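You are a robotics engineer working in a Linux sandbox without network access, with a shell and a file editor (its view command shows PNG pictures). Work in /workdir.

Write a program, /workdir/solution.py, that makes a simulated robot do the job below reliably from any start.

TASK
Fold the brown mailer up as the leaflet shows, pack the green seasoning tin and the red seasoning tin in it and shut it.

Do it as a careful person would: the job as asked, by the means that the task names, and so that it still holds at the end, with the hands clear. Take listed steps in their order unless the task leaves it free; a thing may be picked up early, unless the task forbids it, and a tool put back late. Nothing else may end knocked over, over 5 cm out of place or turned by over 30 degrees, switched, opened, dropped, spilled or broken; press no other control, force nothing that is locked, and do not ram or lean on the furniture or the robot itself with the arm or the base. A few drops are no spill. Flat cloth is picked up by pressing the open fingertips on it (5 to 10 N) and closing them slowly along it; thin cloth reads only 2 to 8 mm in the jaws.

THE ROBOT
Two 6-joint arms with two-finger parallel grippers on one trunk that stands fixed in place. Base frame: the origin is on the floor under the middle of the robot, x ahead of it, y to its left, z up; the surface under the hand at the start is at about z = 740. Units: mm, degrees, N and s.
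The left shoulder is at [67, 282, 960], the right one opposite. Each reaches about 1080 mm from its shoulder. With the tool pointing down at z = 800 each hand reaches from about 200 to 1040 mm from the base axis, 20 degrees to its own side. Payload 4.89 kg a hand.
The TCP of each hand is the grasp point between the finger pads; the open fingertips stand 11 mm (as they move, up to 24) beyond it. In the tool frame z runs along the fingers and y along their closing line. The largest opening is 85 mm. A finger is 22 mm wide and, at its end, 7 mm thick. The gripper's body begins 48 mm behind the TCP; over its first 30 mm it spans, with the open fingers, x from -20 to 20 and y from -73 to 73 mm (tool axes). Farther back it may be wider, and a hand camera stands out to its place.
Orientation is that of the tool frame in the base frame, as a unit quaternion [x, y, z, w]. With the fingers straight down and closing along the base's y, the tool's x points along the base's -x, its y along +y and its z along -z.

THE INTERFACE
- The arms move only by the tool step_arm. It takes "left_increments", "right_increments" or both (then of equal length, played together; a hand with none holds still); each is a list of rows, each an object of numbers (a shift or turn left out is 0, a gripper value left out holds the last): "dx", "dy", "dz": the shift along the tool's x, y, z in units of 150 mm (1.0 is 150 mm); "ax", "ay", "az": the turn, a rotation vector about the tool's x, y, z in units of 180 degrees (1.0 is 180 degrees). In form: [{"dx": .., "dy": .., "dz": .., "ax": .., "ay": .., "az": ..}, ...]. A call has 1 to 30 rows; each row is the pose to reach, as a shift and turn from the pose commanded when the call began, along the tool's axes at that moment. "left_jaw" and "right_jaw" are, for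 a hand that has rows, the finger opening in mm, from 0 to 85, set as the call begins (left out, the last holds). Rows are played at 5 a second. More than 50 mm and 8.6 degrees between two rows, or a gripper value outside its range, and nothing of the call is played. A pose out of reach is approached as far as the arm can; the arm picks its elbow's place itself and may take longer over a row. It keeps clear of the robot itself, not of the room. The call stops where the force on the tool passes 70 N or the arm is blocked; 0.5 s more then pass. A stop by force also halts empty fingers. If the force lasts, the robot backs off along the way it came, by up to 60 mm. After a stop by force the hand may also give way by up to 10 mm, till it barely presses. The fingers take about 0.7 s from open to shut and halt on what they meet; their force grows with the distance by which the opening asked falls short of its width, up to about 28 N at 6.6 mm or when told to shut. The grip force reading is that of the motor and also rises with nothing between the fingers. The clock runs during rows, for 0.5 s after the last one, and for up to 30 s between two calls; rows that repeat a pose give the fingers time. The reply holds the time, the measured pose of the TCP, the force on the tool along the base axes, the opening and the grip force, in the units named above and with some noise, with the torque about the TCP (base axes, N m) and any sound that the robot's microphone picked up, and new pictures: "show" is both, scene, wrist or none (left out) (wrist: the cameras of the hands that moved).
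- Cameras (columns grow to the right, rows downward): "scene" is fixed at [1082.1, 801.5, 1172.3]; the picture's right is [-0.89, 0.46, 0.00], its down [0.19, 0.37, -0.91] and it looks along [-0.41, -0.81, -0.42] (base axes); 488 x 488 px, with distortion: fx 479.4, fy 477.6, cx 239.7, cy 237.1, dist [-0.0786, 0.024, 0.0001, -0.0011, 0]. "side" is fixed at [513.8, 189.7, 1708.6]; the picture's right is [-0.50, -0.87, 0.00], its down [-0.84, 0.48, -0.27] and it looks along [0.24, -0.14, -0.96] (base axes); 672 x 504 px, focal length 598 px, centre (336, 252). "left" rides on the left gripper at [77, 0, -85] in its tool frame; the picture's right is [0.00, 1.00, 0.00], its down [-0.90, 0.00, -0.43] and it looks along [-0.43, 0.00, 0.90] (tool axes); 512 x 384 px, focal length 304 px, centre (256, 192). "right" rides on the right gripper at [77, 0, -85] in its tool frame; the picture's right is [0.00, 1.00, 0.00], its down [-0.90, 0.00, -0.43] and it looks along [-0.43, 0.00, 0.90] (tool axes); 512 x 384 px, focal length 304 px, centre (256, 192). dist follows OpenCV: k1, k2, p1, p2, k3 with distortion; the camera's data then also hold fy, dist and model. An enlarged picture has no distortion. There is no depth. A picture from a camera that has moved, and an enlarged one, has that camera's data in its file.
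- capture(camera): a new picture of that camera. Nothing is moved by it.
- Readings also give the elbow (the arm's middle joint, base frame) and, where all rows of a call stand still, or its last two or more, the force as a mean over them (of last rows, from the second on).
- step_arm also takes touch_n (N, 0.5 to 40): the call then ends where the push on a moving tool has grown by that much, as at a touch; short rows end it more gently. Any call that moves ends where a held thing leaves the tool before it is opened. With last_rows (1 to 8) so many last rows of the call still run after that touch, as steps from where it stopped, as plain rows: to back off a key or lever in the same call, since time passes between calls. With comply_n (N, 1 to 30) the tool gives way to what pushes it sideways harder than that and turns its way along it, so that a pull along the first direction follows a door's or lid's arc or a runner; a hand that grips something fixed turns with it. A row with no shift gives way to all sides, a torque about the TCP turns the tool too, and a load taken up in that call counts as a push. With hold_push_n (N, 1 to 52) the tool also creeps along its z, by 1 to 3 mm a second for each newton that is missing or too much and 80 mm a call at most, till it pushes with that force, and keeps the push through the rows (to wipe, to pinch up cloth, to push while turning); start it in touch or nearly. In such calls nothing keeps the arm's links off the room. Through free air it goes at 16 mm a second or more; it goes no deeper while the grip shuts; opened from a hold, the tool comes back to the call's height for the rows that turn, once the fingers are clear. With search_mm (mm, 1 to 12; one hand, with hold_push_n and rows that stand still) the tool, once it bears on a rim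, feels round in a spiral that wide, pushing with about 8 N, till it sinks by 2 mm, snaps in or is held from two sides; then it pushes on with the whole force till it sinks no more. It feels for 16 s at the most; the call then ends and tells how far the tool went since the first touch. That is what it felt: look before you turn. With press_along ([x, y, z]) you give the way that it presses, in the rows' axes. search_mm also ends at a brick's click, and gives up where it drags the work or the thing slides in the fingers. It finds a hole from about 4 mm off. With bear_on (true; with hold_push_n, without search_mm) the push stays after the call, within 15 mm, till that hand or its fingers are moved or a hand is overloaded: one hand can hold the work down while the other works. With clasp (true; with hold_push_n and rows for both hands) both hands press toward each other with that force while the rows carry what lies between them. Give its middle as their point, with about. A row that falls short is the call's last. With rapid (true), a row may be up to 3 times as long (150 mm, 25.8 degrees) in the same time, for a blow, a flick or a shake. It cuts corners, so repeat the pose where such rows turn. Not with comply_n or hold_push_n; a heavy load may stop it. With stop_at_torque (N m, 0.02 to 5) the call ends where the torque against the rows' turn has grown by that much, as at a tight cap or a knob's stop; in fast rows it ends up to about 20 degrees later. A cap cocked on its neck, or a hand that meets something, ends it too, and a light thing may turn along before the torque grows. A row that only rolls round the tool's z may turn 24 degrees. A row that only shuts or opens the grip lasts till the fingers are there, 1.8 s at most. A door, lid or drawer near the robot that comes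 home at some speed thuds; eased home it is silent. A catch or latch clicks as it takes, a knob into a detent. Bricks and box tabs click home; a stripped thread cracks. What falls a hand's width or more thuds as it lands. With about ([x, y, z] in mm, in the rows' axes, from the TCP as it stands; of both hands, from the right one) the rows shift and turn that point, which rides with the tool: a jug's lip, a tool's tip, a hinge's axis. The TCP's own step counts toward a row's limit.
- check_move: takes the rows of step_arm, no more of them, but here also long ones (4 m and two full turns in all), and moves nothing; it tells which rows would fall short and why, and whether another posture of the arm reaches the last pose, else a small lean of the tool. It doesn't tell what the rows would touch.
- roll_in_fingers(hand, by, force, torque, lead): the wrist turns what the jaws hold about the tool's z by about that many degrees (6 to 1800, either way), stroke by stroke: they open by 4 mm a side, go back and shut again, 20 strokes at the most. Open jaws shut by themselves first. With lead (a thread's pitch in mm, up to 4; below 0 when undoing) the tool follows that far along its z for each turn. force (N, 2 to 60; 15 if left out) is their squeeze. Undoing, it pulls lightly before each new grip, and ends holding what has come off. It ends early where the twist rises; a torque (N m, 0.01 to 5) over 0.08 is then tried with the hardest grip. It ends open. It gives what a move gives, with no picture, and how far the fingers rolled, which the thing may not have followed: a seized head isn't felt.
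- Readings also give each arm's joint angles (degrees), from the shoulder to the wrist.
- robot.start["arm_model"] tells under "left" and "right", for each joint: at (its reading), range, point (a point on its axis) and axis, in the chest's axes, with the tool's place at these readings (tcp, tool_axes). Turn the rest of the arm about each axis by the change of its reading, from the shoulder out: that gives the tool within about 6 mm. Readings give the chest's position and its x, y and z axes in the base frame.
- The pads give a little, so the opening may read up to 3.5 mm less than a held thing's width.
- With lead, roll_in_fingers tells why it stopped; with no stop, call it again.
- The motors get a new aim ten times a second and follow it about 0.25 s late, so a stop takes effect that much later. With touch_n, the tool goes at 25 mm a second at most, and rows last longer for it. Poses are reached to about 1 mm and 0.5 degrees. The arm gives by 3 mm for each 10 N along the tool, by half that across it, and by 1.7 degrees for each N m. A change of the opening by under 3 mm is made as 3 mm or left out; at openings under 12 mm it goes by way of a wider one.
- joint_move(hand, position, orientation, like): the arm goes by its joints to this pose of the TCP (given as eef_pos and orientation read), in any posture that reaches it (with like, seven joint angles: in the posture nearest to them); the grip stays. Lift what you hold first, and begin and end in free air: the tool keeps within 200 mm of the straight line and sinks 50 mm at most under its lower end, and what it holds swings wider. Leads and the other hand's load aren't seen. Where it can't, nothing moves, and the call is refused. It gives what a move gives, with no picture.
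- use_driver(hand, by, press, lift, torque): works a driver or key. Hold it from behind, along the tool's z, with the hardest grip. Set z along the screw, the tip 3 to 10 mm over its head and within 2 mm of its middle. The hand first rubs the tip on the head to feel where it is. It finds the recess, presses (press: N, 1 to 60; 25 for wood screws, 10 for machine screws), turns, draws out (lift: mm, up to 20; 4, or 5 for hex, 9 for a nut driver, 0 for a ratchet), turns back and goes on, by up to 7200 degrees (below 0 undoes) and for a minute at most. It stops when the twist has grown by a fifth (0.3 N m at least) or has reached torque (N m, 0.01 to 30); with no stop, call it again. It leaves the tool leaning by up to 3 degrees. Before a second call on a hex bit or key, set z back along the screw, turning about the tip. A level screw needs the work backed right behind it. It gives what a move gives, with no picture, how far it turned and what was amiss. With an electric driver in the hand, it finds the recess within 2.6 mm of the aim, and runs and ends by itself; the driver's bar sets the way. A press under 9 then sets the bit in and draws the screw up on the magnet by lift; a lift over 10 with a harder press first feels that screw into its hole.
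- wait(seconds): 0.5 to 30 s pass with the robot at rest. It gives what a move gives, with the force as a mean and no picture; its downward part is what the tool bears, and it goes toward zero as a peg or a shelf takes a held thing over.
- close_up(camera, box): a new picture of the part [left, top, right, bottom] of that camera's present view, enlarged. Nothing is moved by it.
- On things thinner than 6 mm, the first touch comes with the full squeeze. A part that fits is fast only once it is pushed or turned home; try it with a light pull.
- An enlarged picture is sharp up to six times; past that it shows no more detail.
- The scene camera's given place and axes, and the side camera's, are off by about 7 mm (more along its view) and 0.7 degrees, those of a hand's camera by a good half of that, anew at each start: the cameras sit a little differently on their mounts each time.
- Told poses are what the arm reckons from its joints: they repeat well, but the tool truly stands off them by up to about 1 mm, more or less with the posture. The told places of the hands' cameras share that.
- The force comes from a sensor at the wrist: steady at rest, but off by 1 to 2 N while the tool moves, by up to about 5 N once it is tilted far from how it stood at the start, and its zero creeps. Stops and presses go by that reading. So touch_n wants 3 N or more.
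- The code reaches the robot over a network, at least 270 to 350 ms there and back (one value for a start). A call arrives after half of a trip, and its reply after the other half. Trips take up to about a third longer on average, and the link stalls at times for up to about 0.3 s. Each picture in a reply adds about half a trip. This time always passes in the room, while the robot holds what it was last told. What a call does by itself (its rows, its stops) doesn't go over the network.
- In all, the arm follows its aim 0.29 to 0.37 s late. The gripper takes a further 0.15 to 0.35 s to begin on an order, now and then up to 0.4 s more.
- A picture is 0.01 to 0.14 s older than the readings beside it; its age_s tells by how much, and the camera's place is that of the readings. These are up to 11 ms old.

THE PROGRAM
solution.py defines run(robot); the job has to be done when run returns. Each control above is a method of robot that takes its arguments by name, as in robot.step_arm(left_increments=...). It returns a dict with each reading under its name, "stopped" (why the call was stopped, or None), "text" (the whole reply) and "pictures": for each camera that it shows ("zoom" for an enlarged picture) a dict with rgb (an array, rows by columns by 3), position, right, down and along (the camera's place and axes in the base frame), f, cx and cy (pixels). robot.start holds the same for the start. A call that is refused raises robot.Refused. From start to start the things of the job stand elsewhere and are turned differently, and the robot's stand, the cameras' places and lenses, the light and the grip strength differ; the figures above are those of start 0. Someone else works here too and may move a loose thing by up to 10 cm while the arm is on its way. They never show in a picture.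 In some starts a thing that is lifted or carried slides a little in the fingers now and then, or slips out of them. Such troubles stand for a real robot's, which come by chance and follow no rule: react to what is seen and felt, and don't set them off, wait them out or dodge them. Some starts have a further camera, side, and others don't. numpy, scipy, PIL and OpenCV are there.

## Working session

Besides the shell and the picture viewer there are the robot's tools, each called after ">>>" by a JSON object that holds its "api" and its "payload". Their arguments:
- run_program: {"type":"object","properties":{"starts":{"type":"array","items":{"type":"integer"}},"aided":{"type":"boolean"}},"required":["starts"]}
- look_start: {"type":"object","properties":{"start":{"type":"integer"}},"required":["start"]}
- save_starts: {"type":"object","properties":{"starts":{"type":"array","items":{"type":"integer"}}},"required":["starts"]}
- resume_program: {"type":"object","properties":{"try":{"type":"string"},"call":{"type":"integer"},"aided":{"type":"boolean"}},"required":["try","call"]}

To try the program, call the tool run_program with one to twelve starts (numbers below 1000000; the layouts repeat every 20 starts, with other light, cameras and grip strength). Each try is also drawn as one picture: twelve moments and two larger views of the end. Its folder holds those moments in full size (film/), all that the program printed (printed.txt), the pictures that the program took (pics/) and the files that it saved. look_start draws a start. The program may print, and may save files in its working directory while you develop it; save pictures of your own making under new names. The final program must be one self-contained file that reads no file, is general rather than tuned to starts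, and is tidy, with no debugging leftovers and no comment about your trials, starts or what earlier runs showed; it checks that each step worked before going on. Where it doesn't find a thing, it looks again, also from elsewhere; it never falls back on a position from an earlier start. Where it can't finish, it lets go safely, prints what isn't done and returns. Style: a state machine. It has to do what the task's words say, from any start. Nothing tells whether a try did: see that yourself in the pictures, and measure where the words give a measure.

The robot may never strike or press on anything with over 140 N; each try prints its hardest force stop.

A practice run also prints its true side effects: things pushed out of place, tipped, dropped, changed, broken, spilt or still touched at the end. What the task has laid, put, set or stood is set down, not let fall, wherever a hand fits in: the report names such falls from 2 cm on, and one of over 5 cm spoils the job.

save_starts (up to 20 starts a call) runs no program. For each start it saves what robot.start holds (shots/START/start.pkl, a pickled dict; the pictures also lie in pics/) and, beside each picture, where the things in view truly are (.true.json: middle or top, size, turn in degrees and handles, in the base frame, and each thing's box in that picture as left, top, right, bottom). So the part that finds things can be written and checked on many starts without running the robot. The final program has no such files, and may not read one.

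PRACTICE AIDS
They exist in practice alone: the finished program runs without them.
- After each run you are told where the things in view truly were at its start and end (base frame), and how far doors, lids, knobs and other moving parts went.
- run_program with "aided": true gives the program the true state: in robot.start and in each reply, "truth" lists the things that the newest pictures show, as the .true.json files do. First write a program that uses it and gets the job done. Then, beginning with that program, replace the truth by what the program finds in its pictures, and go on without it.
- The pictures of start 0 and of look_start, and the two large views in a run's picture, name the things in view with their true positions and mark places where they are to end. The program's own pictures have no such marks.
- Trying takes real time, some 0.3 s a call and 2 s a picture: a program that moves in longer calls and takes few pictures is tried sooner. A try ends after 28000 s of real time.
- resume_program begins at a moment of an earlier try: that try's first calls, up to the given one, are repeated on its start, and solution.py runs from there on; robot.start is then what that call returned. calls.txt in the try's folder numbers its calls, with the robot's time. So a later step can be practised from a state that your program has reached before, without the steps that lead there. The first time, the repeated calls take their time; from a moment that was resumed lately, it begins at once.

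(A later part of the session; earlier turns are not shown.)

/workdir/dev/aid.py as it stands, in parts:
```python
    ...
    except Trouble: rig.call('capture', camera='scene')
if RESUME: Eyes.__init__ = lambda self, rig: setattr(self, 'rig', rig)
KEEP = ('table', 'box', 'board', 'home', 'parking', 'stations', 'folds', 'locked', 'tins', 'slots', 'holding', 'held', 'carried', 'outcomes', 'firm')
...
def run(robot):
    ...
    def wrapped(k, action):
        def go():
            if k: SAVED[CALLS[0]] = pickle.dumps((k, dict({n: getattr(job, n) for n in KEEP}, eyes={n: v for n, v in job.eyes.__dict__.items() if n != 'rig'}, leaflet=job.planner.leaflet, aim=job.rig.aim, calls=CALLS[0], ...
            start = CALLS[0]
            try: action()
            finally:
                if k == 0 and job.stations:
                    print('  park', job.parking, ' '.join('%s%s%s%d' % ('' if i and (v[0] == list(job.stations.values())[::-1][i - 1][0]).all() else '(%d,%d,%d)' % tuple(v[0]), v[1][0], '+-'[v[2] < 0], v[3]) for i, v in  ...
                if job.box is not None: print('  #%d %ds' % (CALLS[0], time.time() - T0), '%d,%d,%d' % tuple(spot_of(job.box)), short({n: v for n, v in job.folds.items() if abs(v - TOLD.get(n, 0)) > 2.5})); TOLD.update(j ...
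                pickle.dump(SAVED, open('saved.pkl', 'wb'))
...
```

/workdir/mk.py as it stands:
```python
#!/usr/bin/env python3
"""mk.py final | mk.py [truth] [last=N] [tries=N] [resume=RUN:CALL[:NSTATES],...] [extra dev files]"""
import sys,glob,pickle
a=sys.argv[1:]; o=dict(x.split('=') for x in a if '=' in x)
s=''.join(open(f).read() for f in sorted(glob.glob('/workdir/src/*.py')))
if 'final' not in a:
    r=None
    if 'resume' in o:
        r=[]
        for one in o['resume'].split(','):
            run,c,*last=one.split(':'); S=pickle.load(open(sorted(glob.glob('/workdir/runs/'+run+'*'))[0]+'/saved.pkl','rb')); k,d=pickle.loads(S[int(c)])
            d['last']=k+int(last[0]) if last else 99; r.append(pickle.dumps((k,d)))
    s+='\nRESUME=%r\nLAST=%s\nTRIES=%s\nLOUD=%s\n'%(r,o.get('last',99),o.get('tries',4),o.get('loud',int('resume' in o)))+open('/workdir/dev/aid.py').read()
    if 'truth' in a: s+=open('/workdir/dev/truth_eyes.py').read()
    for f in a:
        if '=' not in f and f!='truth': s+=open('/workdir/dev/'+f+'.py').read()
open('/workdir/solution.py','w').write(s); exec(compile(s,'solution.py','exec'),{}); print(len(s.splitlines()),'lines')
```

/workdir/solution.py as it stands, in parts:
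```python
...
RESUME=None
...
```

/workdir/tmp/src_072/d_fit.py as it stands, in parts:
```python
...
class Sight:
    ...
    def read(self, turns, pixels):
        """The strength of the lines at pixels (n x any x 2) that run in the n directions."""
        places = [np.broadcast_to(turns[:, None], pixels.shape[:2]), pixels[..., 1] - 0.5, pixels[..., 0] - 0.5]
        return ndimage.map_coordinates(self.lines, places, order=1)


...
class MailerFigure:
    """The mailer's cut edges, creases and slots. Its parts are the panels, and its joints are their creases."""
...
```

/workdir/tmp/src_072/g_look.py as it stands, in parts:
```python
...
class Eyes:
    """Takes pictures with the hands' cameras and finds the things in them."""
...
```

```bash
cd /workdir && cat src/g_look.py src/b_arm.py
```

```text
# ---------------------------------------------------------------- looking

class Eyes:
    """Takes pictures with the hands' cameras and finds the things in them."""

    def __init__(self, rig):
        self.rig = rig
        self.mounts, self.grey = {}, {}
        self.figure = MailerFigure()
        self.fixes, self.doubt = np.zeros((2, 6)), np.tile(np.repeat((4.0, 0.45), 3), 2)
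        for hand in HANDS:
            picture = Picture(hand, rig.readings["pictures"][hand], rig.pose(hand), [])
            self.mounts[hand] = inverse(picture.tcp) @ picture.told
            self.grey[hand] = np.zeros(3)
            self.lens = picture.f, picture.centre

    def capture(self, hand):
        data = self.rig.call("capture", camera=hand)["pictures"][hand]
        picture = Picture(hand, data, self.rig.pose(hand), [self.rig.balls(arm) for arm in HANDS])
        picture.balance(self.grey[hand])
        picture.camera = picture.told @ nudge(self.fixes[HANDS.index(hand)])
        return picture

    def survey(self, views, blocks):
        """Pictures from high up, in directions (heading towards the hand's own side, tilt)."""
        pictures = []
        for hand in HANDS:
            self.rig.go_by(hand, max(1120 - self.rig.aim[hand][2, 3], 2) * Z)
        for hand in HANDS:
            side, own = self.rig.arms[hand].side, []
            for heading, tilt in views:
                ahead = vec(cos(heading), side * sin(heading), 0)
                pose = tool(vec(440, 310 * side, 1250) + 60 * ahead, ahead * sin(tilt) - Z * cos(tilt), -ahead, 85)
                self.rig.fly(hand, pose, blocks, jaw=85)
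                own.append(self.capture(hand))
            cast = neutral(own)
            self.grey[hand] = self.grey[hand] + cast
            for picture in own:
                picture.balance(cast)
            pictures += own
        return pictures

    def viewpoint(self, hand, points, wish, blocks, others, tried):
        """A new pose from which a camera sees most of some points, best from the direction `wish`, and its merit."""
        rig, mount = self.rig, self.mounts[hand]
        middle, poses = (points.min(0) + points.max(0)) / 2, []
        tilts = (-75, -60, -45, -28, -12, 0, 11, 22)
        for bearing, tilt, far in itertools.product(range(0, 360, 20), tilts, (250, 320, 390, 460)):
            aside = vec(cos(bearing), sin(bearing), 0)
            pose = tool((0, 0, 0), -aside * sin(tilt) - Z * cos(tilt), aside)
            poses.append(shift(middle - place(pose @ mount, far * unit((0, -0.17, 1)))) @ pose)
        poses = np.array(poses)
        joints, room = rig.arms[hand].solve(poses)
        good = (room > 12) & (rig.clearance(hand, joints, rig.opening(hand), blocks, others) > 30)
        if not good.any():
            return None, -np.inf
        poses, joints = poses[good], joints[good]
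        cameras = poses @ mount
        local = place(inverse(cameras), points)
        pixels = local[..., :2] / np.maximum(local[..., 2:], 1) * self.lens[0]
        seen = (abs(pixels) < self.lens[1] - 22).all(2)
        own = hand_balls(rig.opening(hand))[:12]
        for centres, radii in ((place(inverse(mount), own[:, :3])[None], own[:, 3]),
                               (place(inverse(cameras), others[0]), others[1])):
            rays = local / np.linalg.norm(local, axis=2, keepdims=True)
            ahead = rays @ np.swapaxes(centres, 1, 2)
            seen &= ~((ahead > 0) & ((centres ** 2).sum(2)[:, None] - ahead ** 2 < radii ** 2)).any(2)
        away = cameras[:, :3, 3] - middle
        far = np.linalg.norm(away, axis=1)
        merit = (seen.mean(1) - 0.5 * np.linalg.norm(away / far[:, None] - unit(wish), axis=1) - far / 900
                 - abs(joints - rig.joints(hand)).max(1) / 1200)
        for eye in tried:
            merit -= 0.5 * np.exp(-(np.linalg.norm(cameras[:, :3, 3] - eye, axis=1) / 110) ** 2)
        return poses[merit.argmax()], merit.max()

    def look(self, hands, points, wish, blocks, tried, coming=None):
        """Take a picture of some points with the hand that gets the best view.

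        `tried` collects the camera's places, and `coming` holds the other arm's balls on the way that it's to take.
        """
        rig, views = self.rig, []
        for hand in hands:
            idle = other(hand)
            others = coming or rig.balls_at(idle, rig.aim[idle] if idle in rig.busy else rig.resting[idle])
            views.append((*self.viewpoint(hand, points, wish, blocks, others, tried), hand))
        pose, _, hand = max(views, key=lambda view: view[1])
        if pose is None:
            raise NoWay("no hand gets a view of the work")
        tried.append((pose @ self.mounts[hand])[:3, 3])
        rig.transfer(hand, pose, blocks)
        return self.capture(hand)

    def layout(self):
        """The table, the leaflet, the blank and the board. More pictures are taken until all are found."""
        pictures, blocks, missing = [], [], None
        for views in (((60, 15), (0, 22), (-55, 10)), ((-100, 0), (-25, 18), (30, 20), (100, 0))):
            pictures += self.survey(views, blocks)
            corner, sure = seek_table(Chart(pictures, TABLE, (650, 100), 900, 8))
            table = lying(corner)
            chart = Chart(pictures, TABLE + CARD, (650, 100), 950, 5, table)
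            (leaflet, clear), (blank, plain) = seek_leaflet(chart, table), seek_blank(chart)
            board, white = seek_board(Chart(pictures, TABLE + BOARD[2], (650, 100), 750, 5, table))
            scores = {"table": sure / 0.85, "leaflet": clear / 1.3, "blank": plain / 0.58, "board": white / 0.6}
            missing = [name for name, score in scores.items() if score < 1]
            if not missing:
                return table, lying(leaflet), blank, board
        raise Trouble("not found: " + ", ".join(missing))

    def mailer_fit(self, pictures, box, folds, loose=(), firm=()):
        names = self.figure.NAMES[1:]
        spreads = [15 if name in loose else 0.4 if name in firm or name not in folds else 2.5 for name in names]
        images = [np.log(cv2.GaussianBlur(picture.rgb, (0, 0), 0.7) + 20) for picture in pictures]
        return Fit([Sight(picture, image, 0.004) for picture, image in zip(pictures, images)], self.figure, box,
                   [folds.get(name, 0.0) for name in names], np.r_[8, 8, 0, 0, 0, 3, self.doubt, spreads])

    def calibrate(self, pictures, box):
        """Find how the cameras sit on their mounts from pictures of the flat blank. Returns the blank's pose."""
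        fit = self.mailer_fit(pictures, box, {})
        fit.spreads[18:] = 0
        values = fit.settle(fit.expected, (6, 5, 4, 3, 2, 1.5, 1.2, 1.2))
        if fit.quality(values, 800) < 0.5:
            raise Trouble("the pictures of the blank do not agree")
        self.fixes += values[6:18].reshape(2, 6)
        self.doubt = np.tile(np.repeat((0.6, 0.08), 3), 2)
        return fit.pose(values)

    def mailer(self, picture, box, folds, outcomes, firm, doubt):
        """The mailer's pose, how plainly it is seen (1 is enough), and the folds that the outcomes leave open."""
        names = self.figure.NAMES[1:]
        loose = [name for name in names if any(name in outcome for outcome in outcomes)]
        joints = np.array([[{**folds, **outcome}.get(name, 0.0) for name in names] for outcome in outcomes or [{}]])
        fit = self.mailer_fit([picture], box, folds, loose, firm)
        values = max((fit.settle(fit.locate(angles, doubt), (3, 2, 2)) for angles in joints), key=fit.merit)
        for index in map(names.index, loose):
            angles = np.arange(joints[:, index].min() - 24, joints[:, index].max() + 25, 2)
            values = fit.sweep(values, 18 + index, angles)
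        values = fit.settle(values, (2, 1.5, 1.2, 1.2))
        return fit.pose(values), fit.quality(values, 100) / 0.56, {name: values[18 + names.index(name)] for name in loose}

    def board(self, picture, pose, doubt):
        """The board's pose, and how plainly it is seen."""
        fit = Fit([Sight(picture, brown(picture.colours), 0.04)], Slab(BOARD, 15), pose, [],
                  np.r_[8, 8, 0, 0, 0, 4, self.doubt])
        values = fit.settle(fit.locate([], doubt), (2, 1.5, 1.2))
        return fit.pose(values), fit.quality(values, 50) / 0.56

    def tin_fit(self, picture, colour, pose, spreads):
        picture.open = framed(np.ones_like(picture.open))
        sight = Sight(picture, tinted(colour)(picture.colours), 0.03)
        return Fit([sight], Slab(TIN, 12, LABEL), pose, [], np.r_[spreads, self.doubt])

    def tin(self, picture, colour, pose, doubt):
        """The pose of a tin that lies at about the height of a pose, and how plainly it is seen."""
        spot, score = seek_tin(Chart([picture], pose[2, 3] + TIN[2], pose[:3, 3], 200 + 60 * doubt, 2), colour)
        fit = self.tin_fit(picture, colour, lying(alike(spot, spot_of(pose)), pose[2, 3]), (5, 5, 0, 0, 0, 4))
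        values = fit.settle(fit.expected, (5, 4, 3, 2, 1.5, 1.2))
        return fit.pose(values), min(score / 0.4, fit.quality(values, 60) / 0.4)

    def held_tin(self, picture, colour):
        """The TCP's pose in the frame of the tin that it holds, which may have slid between the fingers."""
        fit = self.tin_fit(picture, colour, picture.tcp @ inverse(TIN_GRIP), (1, 8, 6, 12, 1, 1.5))
        slips = itertools.product(range(-18, 19, 6), (-8, 0), range(-24, 25, 12))
        values = max((fit.settle(np.r_[0, y, z, pitch, np.zeros(14)], (6, 4, 3, 2)) for y, z, pitch in slips),
                     key=fit.merit)
        values = fit.settle(values, (2, 1.5, 1.5))
        return inverse(fit.pose(values)) @ picture.tcp, fit.quality(values, 60) / 0.4
# ---------------------------------------------------------------- arms and hands

TRUNK = block(np.eye(4), (-150, -560, 0), (150, 560, 920))
NO_LOAD = np.zeros((0, 4))


def tip_reach(opening):
    """How far the fingertips stand beyond the TCP at this opening."""
    return 24.2 - 57.0 * (0.9949 - np.sqrt(1 - (opening / 114.0 - 0.101) ** 2))


def tool(point, along, camera, opening=0.0, x=0.0, y=0.0):
    """The TCP pose that puts the spot (x, y) of the fingertips' plane at a point.

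    The fingers run in the direction `along`, and the hand's camera lies on the side of `camera`.
    """
    along = unit(along)
    closing = unit(np.cross(along, camera))
    pose = np.eye(4)
    pose[:3, :3] = np.column_stack([np.cross(closing, along), closing, along])
    pose[:3, 3] = np.asarray(point, float) - pose[:3, :3] @ vec(x, y, tip_reach(opening))
    return pose


def hand_balls(opening):
    """Balls (x, y, z, radius) that make up a hand, in its tool frame."""
    tip, half = tip_reach(opening), opening / 2
    pairs = [(0, half + 4, tip - 11, 12), (0, half + 7, tip - 30, 13), (0, half + 21, tip - 51, 15),
             (0, half / 2 + 6, tip - 60, 20), (0, 46 + opening / 7, -60, 18), (0, 16, -74, 28),
             (-40, 10, -99, 24), (80, 10, -96, 25)]
    singles = [(52, 0, -108, 16), (0, 0, -120, 45), (0, 0, -165, 45), (0, 0, -205, 45)]
    return np.array([(x, side * y, z, r) for x, y, z, r in pairs for side in (-1, 1)] + singles, float)


class Arm:
    """Kinematics of one arm in its elbow-up posture."""

    LINK_BALLS = [(0, 0.0, 70), (0, 0.25, 55), (0, 0.5, 55), (0, 0.75, 55), (1, 0.0, 70), (2, 0.0, 62), (2, 0.25, 45),
                  (2, 0.5, 45), (2, 0.75, 45), (3, 0.0, 60), (4, 0.0, 60), (4, 1.0, 60)]

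    def __init__(self, start, hand):
        model = start["arm_model"][hand]
        points = np.array(model["point"]) + start["chest position"]
        normal = vec(*model["axis"][1])
        self.side = 1.0 if hand == "left" else -1.0
        self.base = points[0]
        self.limits = np.delete(np.array(model["range"]), 2, axis=0)
        in_plane = points - np.outer((points - self.base) @ normal, normal)
        self.upper = np.linalg.norm(in_plane[3] - in_plane[1])
        self.fore = np.linalg.norm(in_plane[4] - in_plane[3])
        self.offset = (points[6] - self.base) @ normal
        tcp = vec(*model["tcp"]) + start["chest position"]
        along = np.cross(normal, model["axis"][5]) * self.side
        self.length = (tcp - points[5]) @ along
        self.wrist = (tcp - points[5]) @ vec(*model["axis"][5]) * self.side

    def solve(self, poses):
        """Joint angles (n x 6) for TCP poses, and the room left to the arm's limits (about mm)."""
        poses = np.asarray(poses).reshape(-1, 4, 4)
        along, x_axis = poses[:, :3, 2], poses[:, :3, 0]
        centre = poses[:, :3, 3] - self.length * along - self.base
        radius = np.maximum(np.hypot(centre[:, 0], centre[:, 1]), abs(self.offset) + 1e-6)
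        heading = np.arctan2(centre[:, 1], centre[:, 0]) - np.arcsin(self.offset / radius)
        out = np.stack([np.cos(heading), np.sin(heading), 0 * heading], 1)
        normal = np.cross(Z, out)
        link = np.cross(along, normal)
        link /= np.linalg.norm(link, axis=1, keepdims=True) + 1e-9
        wrist = centre - self.wrist * link
        r, h = (wrist * out).sum(1), wrist[:, 2]
        span = np.hypot(r, h)
        bend = np.arccos(np.clip((span ** 2 - self.upper ** 2 - self.fore ** 2) / (2 * self.upper * self.fore), -1, 1))
        lean = np.arctan2(r, h) - np.arctan2(self.fore * np.sin(bend), self.upper + self.fore * np.cos(bend))
        pitch = np.arctan2(link[:, 2], (link * out).sum(1))
        swing = np.arccos(np.clip(-self.side * (along * normal).sum(1), -1, 1))
        roll = self.side * np.arctan2((np.cross(link, x_axis) * along).sum(1), -(link * x_axis).sum(1))
        joints = np.degrees(np.stack([-self.side * heading, lean, bend, lean + bend + pitch, swing, roll], 1))
        slack = np.minimum(joints - self.limits[:, 0], self.limits[:, 1] - joints)
        slack[:, 2] = self.limits[2, 1] - joints[:, 2]
        slack[:, 4] = 75.0 - abs(joints[:, 4] - 90.0)
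        near = np.minimum(radius - 260.0, centre[:, 0] - 150.0)
        return joints, np.min([2.5 * slack.min(1), self.upper + self.fore - span, near], axis=0)

    def frames(self, joints):
        """TCP poses (n x 4 x 4) and the ends of the links (n x 6 x 3) for joint angles."""
        heading, lean, bend, pitch, swing, roll = np.asarray(joints).reshape(-1, 6).T[:, :, None]
        out = cos(heading) * X - self.side * sin(heading) * Y
        normal = np.cross(Z, out)
        elbow = self.upper * (sin(lean) * out + cos(lean) * Z)
        fore = elbow + self.fore * (sin(lean + bend) * out + cos(lean + bend) * Z)
        link = cos(pitch - lean - bend) * out + sin(pitch - lean - bend) * Z
        aside = self.offset * normal
        centre = fore + aside + self.wrist * link
        along = sin(swing) * np.cross(normal, link) - self.side * cos(swing) * normal
        x_axis = self.side * sin(roll) * np.cross(along, link) - cos(roll) * link
        poses = np.zeros((len(out), 4, 4)) + np.eye(4)
        poses[:, :3] = np.stack([x_axis, np.cross(along, x_axis), along, self.base + centre + self.length * along], 2)
        return poses, np.stack([aside, elbow + aside, elbow, fore, fore + aside, centre], 1) + self.base

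    def balls(self, joints, hand):
        """Centres (n x k x 3) and radii (k) of the balls of the hand and then of the arm."""
        poses, ends = self.frames(joints)
        links = np.stack([ends[:, k] * (1 - part) + ends[:, k + 1] * part for k, part, _ in self.LINK_BALLS], 1)
        return np.concatenate([place(poses, hand[:, :3]), links], 1), np.r_[hand[:, 3], [b[2] for b in self.LINK_BALLS]]


def apart(centres, radii, others, their_radii):
    """The clearance between two sets of balls, for each of the first set's n places."""
    squares = (centres ** 2).sum(-1)[..., None] + (others ** 2).sum(-1)[..., None, :]
    squares = squares - 2 * centres @ np.swapaxes(others, -1, -2)
    return (np.sqrt(np.maximum(squares, 0)) - radii[:, None] - their_radii).min((-1, -2))


class Rig:
    """The two hands: their moves, their readings and their cameras."""

    MARGIN = 28.0

    def __init__(self, robot):
        self.robot = robot
        self.readings = dict(robot.start)
        self.arms = {hand: Arm(robot.start, hand) for hand in HANDS}
        self.aim = {hand: self.pose(hand) for hand in HANDS}
        self.resting = {hand: tool((340, 540 * self.arms[hand].side, 1120), -Z, -X, 85) for hand in HANDS}
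        self.load = {hand: NO_LOAD for hand in HANDS}
        self.random = np.random.default_rng(0)
        self.busy = set()
        self.clicks = 0

    def call(self, control, **arguments):
        try:
            reply = getattr(self.robot, control)(**arguments)
        except self.robot.Refused as refusal:
            raise Trouble(f"the robot refused a move ({refusal})")
        self.readings.update(reply)
        self.clicks += sum(line.count("click") for line in reply["text"].splitlines() if line.startswith("heard"))
        return reply

    def pose(self, hand):
        pose = shift(self.readings[hand + "_eef_pos"])
        pose[:3, :3] = Rotation.from_quat(self.readings[hand + "_orientation"]).as_matrix()
        return pose

    def force(self, hand):
        return vec(*self.readings[hand + "_contact_force"])

    def opening(self, hand):
        return float(np.clip(self.readings[hand + "_grip_width"], 0, 85))

    def joints(self, hand):
        return np.delete(self.readings[hand + "_joint angles"], 2)

    def balls(self, hand):
        """The balls of an arm as it stands."""
        centres, radii = self.arms[hand].balls(self.joints(hand), hand_balls(self.opening(hand)))
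        return centres[0], radii

    def wait(self, seconds):
        self.call("wait", seconds=seconds)

    def move(self, hand, poses, step=40.0, angle=8.0, jaw=None, **options):
        """Lead the TCP through poses. Returns why it stopped short, or None."""
        rows = []
        for pose in np.asarray(poses).reshape(-1, 4, 4):
            rows += between(rows[-1] if rows else self.aim[hand], pose, step, angle)
        if jaw is not None:
            options[hand + "_jaw"] = float(jaw)
        for _ in range(len(rows) // 30 + 6):
            part, increments = rows[:30], []
            for change in inverse(self.aim[hand]) @ np.array(part):
                amounts = np.r_[change[:3, 3] / 150, Rotation.from_matrix(change[:3, :3]).as_rotvec() / np.pi]
                increments.append(dict(zip(("dx", "dy", "dz", "ax", "ay", "az"), amounts.tolist())))
            reply = self.call("step_arm", **{hand + "_increments": increments}, **options)
            stop = reply["stopped"] or ("out of reach" if "out of reach" in reply["text"] else None)
            self.aim[hand] = self.pose(hand) if stop or "hold_push_n" in options else part[-1]
            if stop and "left the tool" in stop:
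                if len(self.load[hand]):
                    self.load[hand] = NO_LOAD
                    return stop
                rows = rows[int(np.argmin([sum(gap(self.aim[hand], row)) for row in part])):]
                rows = between(self.aim[hand], rows[0], step, angle) + rows[1:]
                continue
            rows = rows[30:]
            if stop or not rows:
                return stop
        return stop

    def go(self, hand, poses, **options):
        """A move that has to arrive."""
        stop = self.move(hand, poses, **options)
        if stop:
            raise Trouble(f"the {hand} hand was stopped: {stop}")

    def ease(self, hand, poses, force=12.0):
        """A slow move that has to arrive without meeting anything."""
        self.go(hand, poses, step=10, touch_n=force)

    def go_by(self, hand, offset, **options):
        self.go(hand, shift(offset) @ self.aim[hand], **options)

    def jaw(self, hand, opening, rows=5):
        self.move(hand, [self.aim[hand]] * rows, jaw=opening)

    def touch(self, hand, depth, force=3.5):
        """Feel downward. Tells whether something was met."""
        return self.move(hand, shift(-depth * Z) @ self.aim[hand], step=1.5, touch_n=force) is not None

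    def push(self, hand, poses, force, direction, **options):
        """Lead the TCP through poses while it keeps pushing in a direction."""
        along = (self.aim[hand][:3, :3].T @ direction).tolist()
        return self.move(hand, poses, hold_push_n=force, press_along=along, **options)

    def bear(self, hand, force):
        """Press down, and keep pressing while the other hand works."""
        for _ in range(3):
            self.push(hand, [self.aim[hand]] * 8, force, -Z, bear_on=True)
            if self.force(hand)[2] > 0.7 * force:
                return
        raise Trouble(f"the {hand} hand finds nothing to press on")

    def unload(self, hand):
        """Take a downward push off, and find out where the freed hand is aimed."""
        for _ in range(6):
            if self.force(hand)[2] < 4:
                break
            self.move(hand, [shift(np.clip(self.force(hand)[2] / 3, 2, 10) * Z) @ self.aim[hand]] * 2)
        self.aim[hand] = self.pose(hand)

    def clearance(self, hand, joints, opening, blocks, others=None):
        """How far the arm keeps from the table, the blocks and the other arm at these joint angles."""
        shape = np.vstack([hand_balls(opening), self.load[hand]])
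        centres, radii = self.arms[hand].balls(joints, shape)
        free = np.minimum(distance(centres, blocks), centres[..., 2] - TABLE) - radii
        trunk = distance(centres[:, :len(shape)], [TRUNK]) - shape[:, 3]
        others = self.balls(other(hand)) if others is None else others
        return np.min([free.min(1), trunk.min(1), apart(centres, radii, *others) - 15], axis=0)

    def balls_at(self, hand, poses):
        """The balls of an arm at all of these poses together."""
        centres, radii = self.arms[hand].balls(self.arms[hand].solve(poses)[0], hand_balls(50))
        return centres.reshape(-1, 3), np.tile(radii, len(centres))

    @contextlib.contextmanager
    def staying(self, hand):
        """A hand stays where it is while the other one moves."""
        self.busy.add(hand)
        try:
            yield
        finally:
            self.busy.discard(hand)

    def rest(self, hand, blocks):
        """Take an arm out of the other one's way, unless it is busy."""
        if hand not in self.busy:
            self.fly(hand, self.resting[hand], blocks)

    def detours(self, hand, ends, count=800):
        """Ways (n x 4 sets of joint angles) between two poses by two stops, the shortest first."""
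        arm = self.arms[hand]
        joints = arm.solve(ends)[0]
        amount = self.random.uniform(0, 1, (count, 1, 1)) ** 0.7
        amount[0] = 0
        rising = self.random.choice((1.0, 1.0, 0.1), (count, 2, 1))
        aside = self.random.normal(0, 1, (count, 2, 3)) * (170, 170, 50) * (1 - 0.6 * rising)
        away = (self.random.uniform(0, 380, (count, 2, 1)) * Z
                - self.random.uniform(-30, 130, (count, 2, 1)) * ends[:, :3, 2])
        stops = np.tile(ends, (count, 1, 1, 1))
        stops[..., :3, 3] += amount * (aside + rising * away)
        middle, room = arm.solve(stops)
        ways = np.concatenate([np.tile(joints[0], (count, 1, 1)), middle.reshape(-1, 2, 6),
                               np.tile(joints[1], (count, 1, 1))], 1)
        ways = ways[(room.reshape(-1, 2).min(1) > 5) | (amount.ravel() == 0)]
        return ways[np.argsort(np.linalg.norm(np.diff(ways, axis=1)[..., :3], axis=2).sum(1))]

    def route(self, hand, goal, opening, blocks):
        """A short way to a pose that keeps clear, and by how much it fails to (0 or less)."""
        arm, ends = self.arms[hand], np.array([self.aim[hand], goal])
        joints, room = arm.solve(ends)
        if room[1] < 0:
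            raise Trouble(f"a pose is out of the {hand} arm's reach")
        given, parts = self.clearance(hand, joints, opening, blocks), np.linspace(0, 1, 15)[1:, None]
        ways, best = self.detours(hand, ends), (-np.inf, None)
        for ways in np.array_split(ways, len(ways) // 16 + 1) + [None] * 40:
            if ways is None:
                ways = np.tile(best[1], (16, 1, 1))
                ways[:, 1:3] += self.random.normal(0, 1, (16, 2, 6)) * self.random.uniform(1, 16, (16, 2, 1))
                poses = arm.frames(ways[:, 1:3])[0]
                again, room = arm.solve(poses)
                sound = (room > 5) & (abs(again - ways[:, 1:3].reshape(-1, 6)).max(1) < 1)
                ways = np.vstack([ways[sound.reshape(-1, 2).all(1)], [best[1]]])
            dense = (ways[:, :-1, None] * (1 - parts) + ways[:, 1:, None] * parts).reshape(-1, 6)
            off = np.linalg.norm(arm.frames(dense)[0][:, None, :3, 3] - ends[:, :3, 3], axis=2)
            wanted = np.minimum(self.MARGIN, (given - 2 + 0.25 * off).min(1))
            spare = (self.clearance(hand, dense, opening, blocks) - wanted).reshape(len(ways), -1).min(1)
            if spare.max() >= 0:
                return ways[np.argmax(spare >= 0)], 0.0
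            best = max(best, (spare.max(), ways[spare.argmax()]), key=lambda entry: entry[0])
        return best[::-1]

    def transfer(self, hand, goal, blocks, **options):
        """Go to a pose near the work, which the other arm leaves first."""
        self.rest(other(hand), blocks)
        self.fly(hand, goal, blocks, **options)

    def fly(self, hand, goal, blocks, jaw=None, step=45.0):
        """Go to a pose through free air."""
        if sum(gap(goal, self.aim[hand])) < 2 and jaw is None:
            return
        way, spare = self.route(hand, goal, max(self.opening(hand), jaw or 0), blocks)
        if spare < -15:
            raise NoWay(f"the {hand} hand finds no clear way")
        poses = []
        for a, b in zip(way[:-1], way[1:]):
            count = int(np.ceil(max(abs(b - a)[:3].max() / 4, abs(b - a).max() / 6)))
            poses += list(self.arms[hand].frames(np.linspace(a, b, count + 1))[0][1:])
        self.go(hand, poses[:-1] + [goal, goal], step=step, jaw=jaw)
        if gap(self.pose(hand), goal)[0] > 1.0:
            self.aim[hand] = self.pose(hand)
            self.go(hand, [goal, goal])
```

```bash
cd /workdir && python3 - <<'E'
s=open('dev/aid.py').read()
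s=s.replace("if RESUME: Eyes.__init__ = lambda self, rig: setattr(self, 'rig', rig)","if RESUME: Eyes.__init__ = lambda self, rig: self.__dict__.update(rig=rig, figure=MailerFigure())")
s=s.replace("if n != 'rig'}","if n not in ('rig', 'figure') and not callable(v)}")
open('dev/aid.py','w').write(s)
E
./mk.py && time OMP_NUM_THREADS=1 python3 tmp/smoke.py 2>&1 | tail -30
```

```text
2304 lines
plain [1.5 1.8 1.8 2.3]
calls 439 []
    140 mailer q1.51  prior off 21 fr=79(14) i+=0()
    428 held_tin q2.31 [-0.1  8.  -3.9  0.1 -0.1 -0.1]
  park [ 825.  125. -120.] (400,275,-45)r-54 l-32 l-24 l-51 (450,350,-75)r+24 r+40 (550,150,-75)l-22 l-38 l-38 r+38 (475,150,-30)r+48 l+48 l-43
  #7 23s 430,621,-56 
  #16 23s 430,621,-56 
  #5 0
real	0m32.648s
user	0m31.401s
sys	0m1.207s
```

```bash
cd /workdir && cat src/e_ways.py src/c_mailer.py
```

```text
# ---------------------------------------------------------------- the hands' ways, in the mailer's frame
# All are written for a hand that works on the right side while the other holds from the left.

def sided(poses, side):
    """Poses as they are (side 1) or mirrored to the left side (side -1)."""
    return np.diag([side, 1, 1, 1]) @ np.asarray(poses) @ np.diag([1, side, 1, 1])


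def flank(point, push, opening=20.0, lean=0.0):
    """The fingers' flat side looks along `push`, with its lower edge at a point."""
    return tool(point, push * sin(lean) - Z * cos(lean), -push, opening, x=-11)


def underside(hinge, out, length, angle):
    """A point on the lower face of a panel that is folded up by an angle."""
    return hinge + (out * cos(angle) + Z * sin(angle)) * length + (out * sin(angle) - Z * cos(angle)) * CARD / 2


def pusher(panel, spot, tilt, bearing):
    """Shut fingers that lean against a spot of a panel's outer face; the bearing runs from the right to the front."""
    normal, point = -panel[:3, 2], place(panel, spot)
    up = vec(cos(bearing) * sin(tilt), -sin(bearing) * sin(tilt), cos(tilt))
    pose = tool(point, -up, np.cross(np.cross(up, Z), -up))
    corners = [(x, side * y, z) for x in (-11, 11) for side in (-1, 1) for y, z in ((6.5, 24.2), (13, 12))]
    return shift(-normal * ((place(pose, corners) - point) @ normal).min()) @ pose


def astride(x, z, y=18.0, tilt=0.0, lean=36.0, opening=0.0, twist=90.0):
    """The leading fingertip is at (x, y, z); twisted by 90 degrees, the fingers close across the side wall."""
    pose = turn(X, lean) @ turn(Y, tilt) @ turn(Z, -twist) @ tool((0, 0, 0), -Z, X, opening)
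    tip = place(pose, (-11 * cos(twist), opening / 2 * sin(twist), tip_reach(opening)))
    return shift(vec(x, y, z) - tip) @ pose


def slanted(x, y, tilt, camera):
    """Shut fingers that come down on the card from the left."""
    return tool((x, y, CARD), vec(sin(tilt), 0, -cos(tilt)), camera * Y, y=-6.5 * camera)


class Hold:
    """How one hand keeps the mailer in place: its pose, its opening, and how it comes and goes."""

    def __init__(self, pose, opening, force, back, rise=10.0):
        self.pose, self.opening, self.force = pose, opening, force
        self.near = shift(rise * Z) @ pose
        self.entry = self.near @ shift(0, 0, -back)


HOLDS = {
    "floor": Hold(slanted(-45, 25, 50, 1), 0, 35, 50),
    "lid": Hold(slanted(-35, 160, 50, -1), 0, 35, 50),
    "flap": Hold(tool((-152, 0, CARD), vec(sin(55), 0, -cos(55)), Z, 70, x=-11), 70, 32, 40),
    "inside": Hold(slanted(-45, -12, 38, -1), 0, 35, 130),
    "wall": Hold(sided(astride(80, 24, opening=20), -1), 20, 35, 80, rise=0),
    "edge": Hold(tool((-94.8, -5, 66), vec(sin(28), 0, -cos(28)), -X, 50, x=-3), 50, 30, 40),
}
WALL_GRIP = sided(astride(90, 24), -1)


class Edge:
    """A free edge of the flat blank that is pushed up to start a crease."""

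    def __init__(self, hinge, out, length, angle, force):
        self.hinge, self.out, self.length, self.angle, self.force = vec(*hinge, CARD / 2), out, length, angle, force

    def at(self, angle, beyond=0.0, above=0.0):
        return flank(underside(self.hinge, self.out, self.length + beyond, angle) + above * Z, -self.out)


EDGES = {"front": Edge((-35, -54), -Y, 63, 42, 16), "tuck": Edge((-20, 221.5), Y, 56, 42, 16),
         "side": Edge((160, 0), X, 63.5, 60, 12)}


def behind(angle, radius, lean):
    """Under the lid, which takes the back wall along."""
    return flank((-30, 54 + radius * cos(angle), CARD / 2 + radius * sin(angle)), -Y, lean=lean)


def on_wall(end, angle, off=0.0):
    """Against the back wall (end 1) or the front wall (end -1) at a fold angle."""
    lean = np.clip((135 - angle) * 0.75, 0, 50) if end > 0 else np.clip((115 - angle) * 0.5, 10, 25)
    return flank(underside(vec(-30, 54 * end, CARD / 2), end * Y, 50, angle) + off * end * Y, -end * Y, lean=lean)


UNDER_LID = ([flank((-30, y, z), -Y, lean=lean) for y, z, lean in
              ((286, 22, 0), (283, 10, 20), (273, 10, 20), (270, 14, 25), (265, 20, 30))]
             + [behind(angle, 205, 30) for angle in (8, 12, 16, 20)])
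LID_OVER = ([behind(angle, 200, 30) for angle in (25, 35, 45)]
            + [behind(angle, 196, np.clip(125 - angle, 0, 30)) for angle in range(55, 136, 10)])
UNDER_FRONT = [flank((-30, -y, z), Y, lean=lean) for y, z, lean in
               ((128, 20, 0), (124, 8, 15), (112, 9, 18), (107, 14, 22), (98, 22, 25), (88, 32, 25))]


def ear_way(end, wall=88.0):
    """Round an ear of the back wall (end 1) or the front wall (end -1), from bent back to well folded in."""
    if end > 0:
        steps = ((-48, 42, -45, 17), (-25, 42, -45, 17), (5, 42, -38, 17), (30, 40, -20, 17), (60, 37, 5, 19),
                 (90, 33, 30, 23), (120, 28, 50, 27), (145, 25, 68, 29), (162, 25, 72, 29))
    else:
        steps = ((-48, 30, 80, 17), (-25, 30, 80, 17), (5, 30, 70, 17), (30, 30, 50, 17), (60, 28, 25, 19),
                 (90, 25, 0, 23), (120, 23, -15, 28), (145, 22, -20, 30), (165, 22, -22, 30))
    name = ("back ear" if end > 0 else "front ear", 1)
    way = [pusher(panel_poses({"front": wall, "back": wall, name: angle})[name],
                  (126 if angle < 70 else 123, end * (54 + height), 0), tilt, bearing)
           for angle, tilt, bearing, height in steps]
    return [shift((70, 10, 50) if end > 0 else (0, 0, 70)) @ way[0]] + way


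def raised(angle):
    """Under the side flap, which goes up as a whole."""
    part = np.clip((angle - 22) / 38, 0, 1)
    return astride(86.3 + 120 * cos(angle), 120 * sin(angle) - 24, -14 * part, 18, 12 * part, 20, twist=0)


SIDE_UP = ([astride(x, 7.5, 0, 15, 0, 20, twist=0) for x in (230, 215)]
           + [raised(angle) for angle in (18, 22, 27, 33, 40, 50, 60, 70, 78)])
ROLL = [(astride(*step), step[-1]) for step in
        ((104, 96, -12, 25, 14, 20), (80, 92, -10, 30, 16, 20), (66, 90, -8, 30, 18, 60), (43, 80, -4, 30, 20, 60),
         (40, 68, 0, 22, 25, 60), (46, 52, 8, 12, 31, 50), (58, 37, 18, 3, 38, 37), (67, 27, 26, 0, 44, 28))]
SQUEEZE = astride(91, 27, 26, lean=44)
BOXED = {"front": 90, "back": 90,
         **{(name, side): 90 for name in ("front ear", "back ear", "outer", "top", "inner") for side in (-1, 1)}}
SHUT = {**BOXED, "lid": 90, "tuck": 90, ("wing", 1): 90, ("wing", -1): 90}


def wing_way(lid):
    """Round a wing of the standing lid."""
    steps = ((-25, 45, -28), (0, 45, -25), (30, 45, -8), (60, 45, 12), (90, 42, 35), (120, 40, 52), (150, 40, 62),
             (178, 40, 68))
    way = [pusher(panel_poses({**BOXED, "lid": lid, ("wing", 1): angle})["wing", 1], (115.3, 167, 0), tilt, bearing)
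           for angle, tilt, bearing in steps]
    return [shift(55, 0, 10) @ way[0]] + way


def on_tuck(lid, tuck, opening=3.0):
    """The fingers have the tuck flap between them."""
    panel = panel_poses({**BOXED, "lid": lid, "tuck": tuck})["tuck"]
    return panel @ tool((20, 243.5, CARD / 2), vec(-sin(25), -cos(25), 0), vec(cos(25), -sin(25), 0), opening)


TUCK_OVER = ((-15, 50), (-30, 80), (-40, 105), (-45, 120))


def on_lid(lid, back, lean, opening):
    """The rear fingertip is on the lid, `back` from the tuck flap's crease."""
    point = place(panel_poses({**BOXED, "lid": lid})["lid"], (20, 221.5 - back, 0))
    return tool(point - vec(0, cos(lean), sin(lean)) * opening / 2, vec(0, sin(lean), -cos(lean)), X, opening)


LID_DOWN = ((-24, 18, -20, 85), (0, 20, -15, 85), (20, 22, -15, 85), (40, 22, -15, 85))
TUCK_IN = ((40, 22, -15, 44), (44, 24, 0, 44), (46, 30, 12, 44), (48, 38, 18, 44), (55, 39, 22, 44), (61, 40, 27, 44),
           (68, 40, 29, 44), (68, 34, 18, 44))
LID_HOME = ((68, 30, 15, 70), (75, 22, 0, 70), (82, 22, 0, 70), (87, 22, 0, 70), (90, 22, 0, 70), (92, 22, 0, 70))
SLOT = 37.0
TIN_GRIP = tool((0, 3, 5 + 11 * sin(15)), vec(0, sin(15), -cos(15)), -Y, TIN[0])


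def tin_rest(x, above=0.0, y=5.5):
    """Where a tin is set down: tilted, so that the hand stays clear of the side wall."""
    tilt = 14 * x / SLOT
    return shift(x, y, CARD + above + TIN[0] / 2 * abs(sin(tilt))) @ turn(Y, -tilt)


TIN_IN = [shift(0, -70, 90), shift(0, -10, 80), shift(0, 0, 70), shift(0, 1, 30)]
TIN_LOAD = np.c_[place(inverse(TIN_GRIP), [(x, y, 12) for x in (-15, 15) for y in (-34, 0, 34)]), [17] * 6]
TIN_OUTLINE = np.c_[rounded(*TIN[:2], 12), np.zeros(16)]
FLOOR_PRESS = tool((0, -8, CARD), -Z, -Y, 80)
BOARD_PRESS = tool((0, 0, BOARD[2]), -Z, -Y, 70)
HALF_TURN = turn(Z, 180)


# ---------------------------------------------------------------- the things

CARD = 3.0
TIN = vec(54, 94, 18)
LABEL = (40, 78)
BOARD = vec(120, 190, 7)
TABLE_DEPTH = 770.0


def mirrored(half):
    """A symmetric outline from its right half."""
    return half + [(-x, y) for x, y in reversed(half)]


def rounded(width, length, radius):
    """The outline of a rectangle with round corners."""
    return [(np.sign(cos(a + 45)) * (width / 2 - radius) + radius * cos(a + b),
             np.sign(sin(a + 45)) * (length / 2 - radius) + radius * sin(a + b))
            for a in (0, 90, 180, 270) for b in (0, 30, 60, 90)]


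def blank_panels():
    """name: (parent, a point on the crease, the way out from it, outline), as the blank lies flat.

    The mailer's frame has x to the right, y towards the lid and its origin on the table under the floor's middle.
    Side 1 is the right one and side -1 the left one.
    """
    panels = {
        "floor": (None, (0, 0), Y, mirrored([(93.3, -54), (93.3, 54)])),
        "front": ("floor", (0, -54), -Y, mirrored([(0.1, -107), (7, -110), (10, -117), (90, -117), (90, -54)])),
        "back": ("floor", (0, 54), Y, mirrored([(90, 54), (90, 117)])),
        "lid": ("back", (0, 117), Y, mirrored([(82.3, 117), (82.3, 221.5)])),
        "tuck": ("lid", (0, 221.5), Y, mirrored([(77, 221.5), (77, 257.5), (74.3, 267.5), (67, 274.8), (57, 277.5)])),
    }
    ear = [(90, 57), (135, 57), (139.5, 61), (139.5, 98.5), (115, 113), (90, 115)]
    inner = [(163.2, 51.3), (223.5, 48.5), (223.5, 38), (226, 37), (226, 20), (223.5, 19)]
    wing = [(82.3, 118.5), (94.3, 122), (104.3, 128.3), (114.3, 137), (124.3, 149), (135.4, 162), (135.4, 195),
            (82.3, 213.5)]
    for side in (-1, 1):
        for name, parent, crease, outline in (
                ("front ear", "front", 90, [(x, -y) for x, y in ear]),
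                ("back ear", "back", 90, ear),
                ("outer", "floor", 93.3, [(93.3, 55.5), (156.3, 55.5), (156.3, -55.5), (93.3, -55.5)]),
                ("top", ("outer", side), 156.3, [(156.3, 51.3), (163.2, 51.3), (163.2, -51.3), (156.3, -51.3)]),
                ("inner", ("top", side), 163.2, inner + [(x, -y) for x, y in reversed(inner)]),
                ("wing", "lid", 82.3, wing)):
            panels[name, side] = (parent, (side * crease, 0), side * X, [(side * x, y) for x, y in outline])
    return panels


PANELS = blank_panels()


def panel_poses(folds):
    """Where each panel has gone from its flat place, for these fold angles."""
    poses = {}
    for name, (parent, crease, out, _) in PANELS.items():
        fold = turn(np.cross(out, Z), folds.get(name, 0.0), (*crease, CARD / 2))
        poses[name] = poses[parent] @ fold if parent else np.eye(4)
    return poses


def panel_blocks(pose, folds):
    """The mailer as obstacles."""
    return [block(pose @ panel, (*np.min(PANELS[name][3], 0), 0), (*np.max(PANELS[name][3], 0), CARD))
            for name, panel in panel_poses(folds).items()]


def inland(table, points):
    """How far points lie inside the table's edges.

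    The table's frame has its origin at the front right corner, x along the front edge and y towards the wall.
    """
    local = place(inverse(table), points)
    return np.minimum(np.minimum(-local[..., 0], local[..., 1]), TABLE_DEPTH - local[..., 1])


def room_blocks(table, leaflet):
    """The wall, its shelf and the leaflet as obstacles."""
    return [block(table, (-2000, TABLE_DEPTH, -700), (800, TABLE_DEPTH + 300, 1500)),
            block(table, (-2000, TABLE_DEPTH - 260, 530), (100, TABLE_DEPTH, 1000)),
            block(leaflet @ turn(X, -27), (-210, 0, 0), (210, 20, 297)),
            block(leaflet, (-210, 50, 0), (210, 195, 110))]
```

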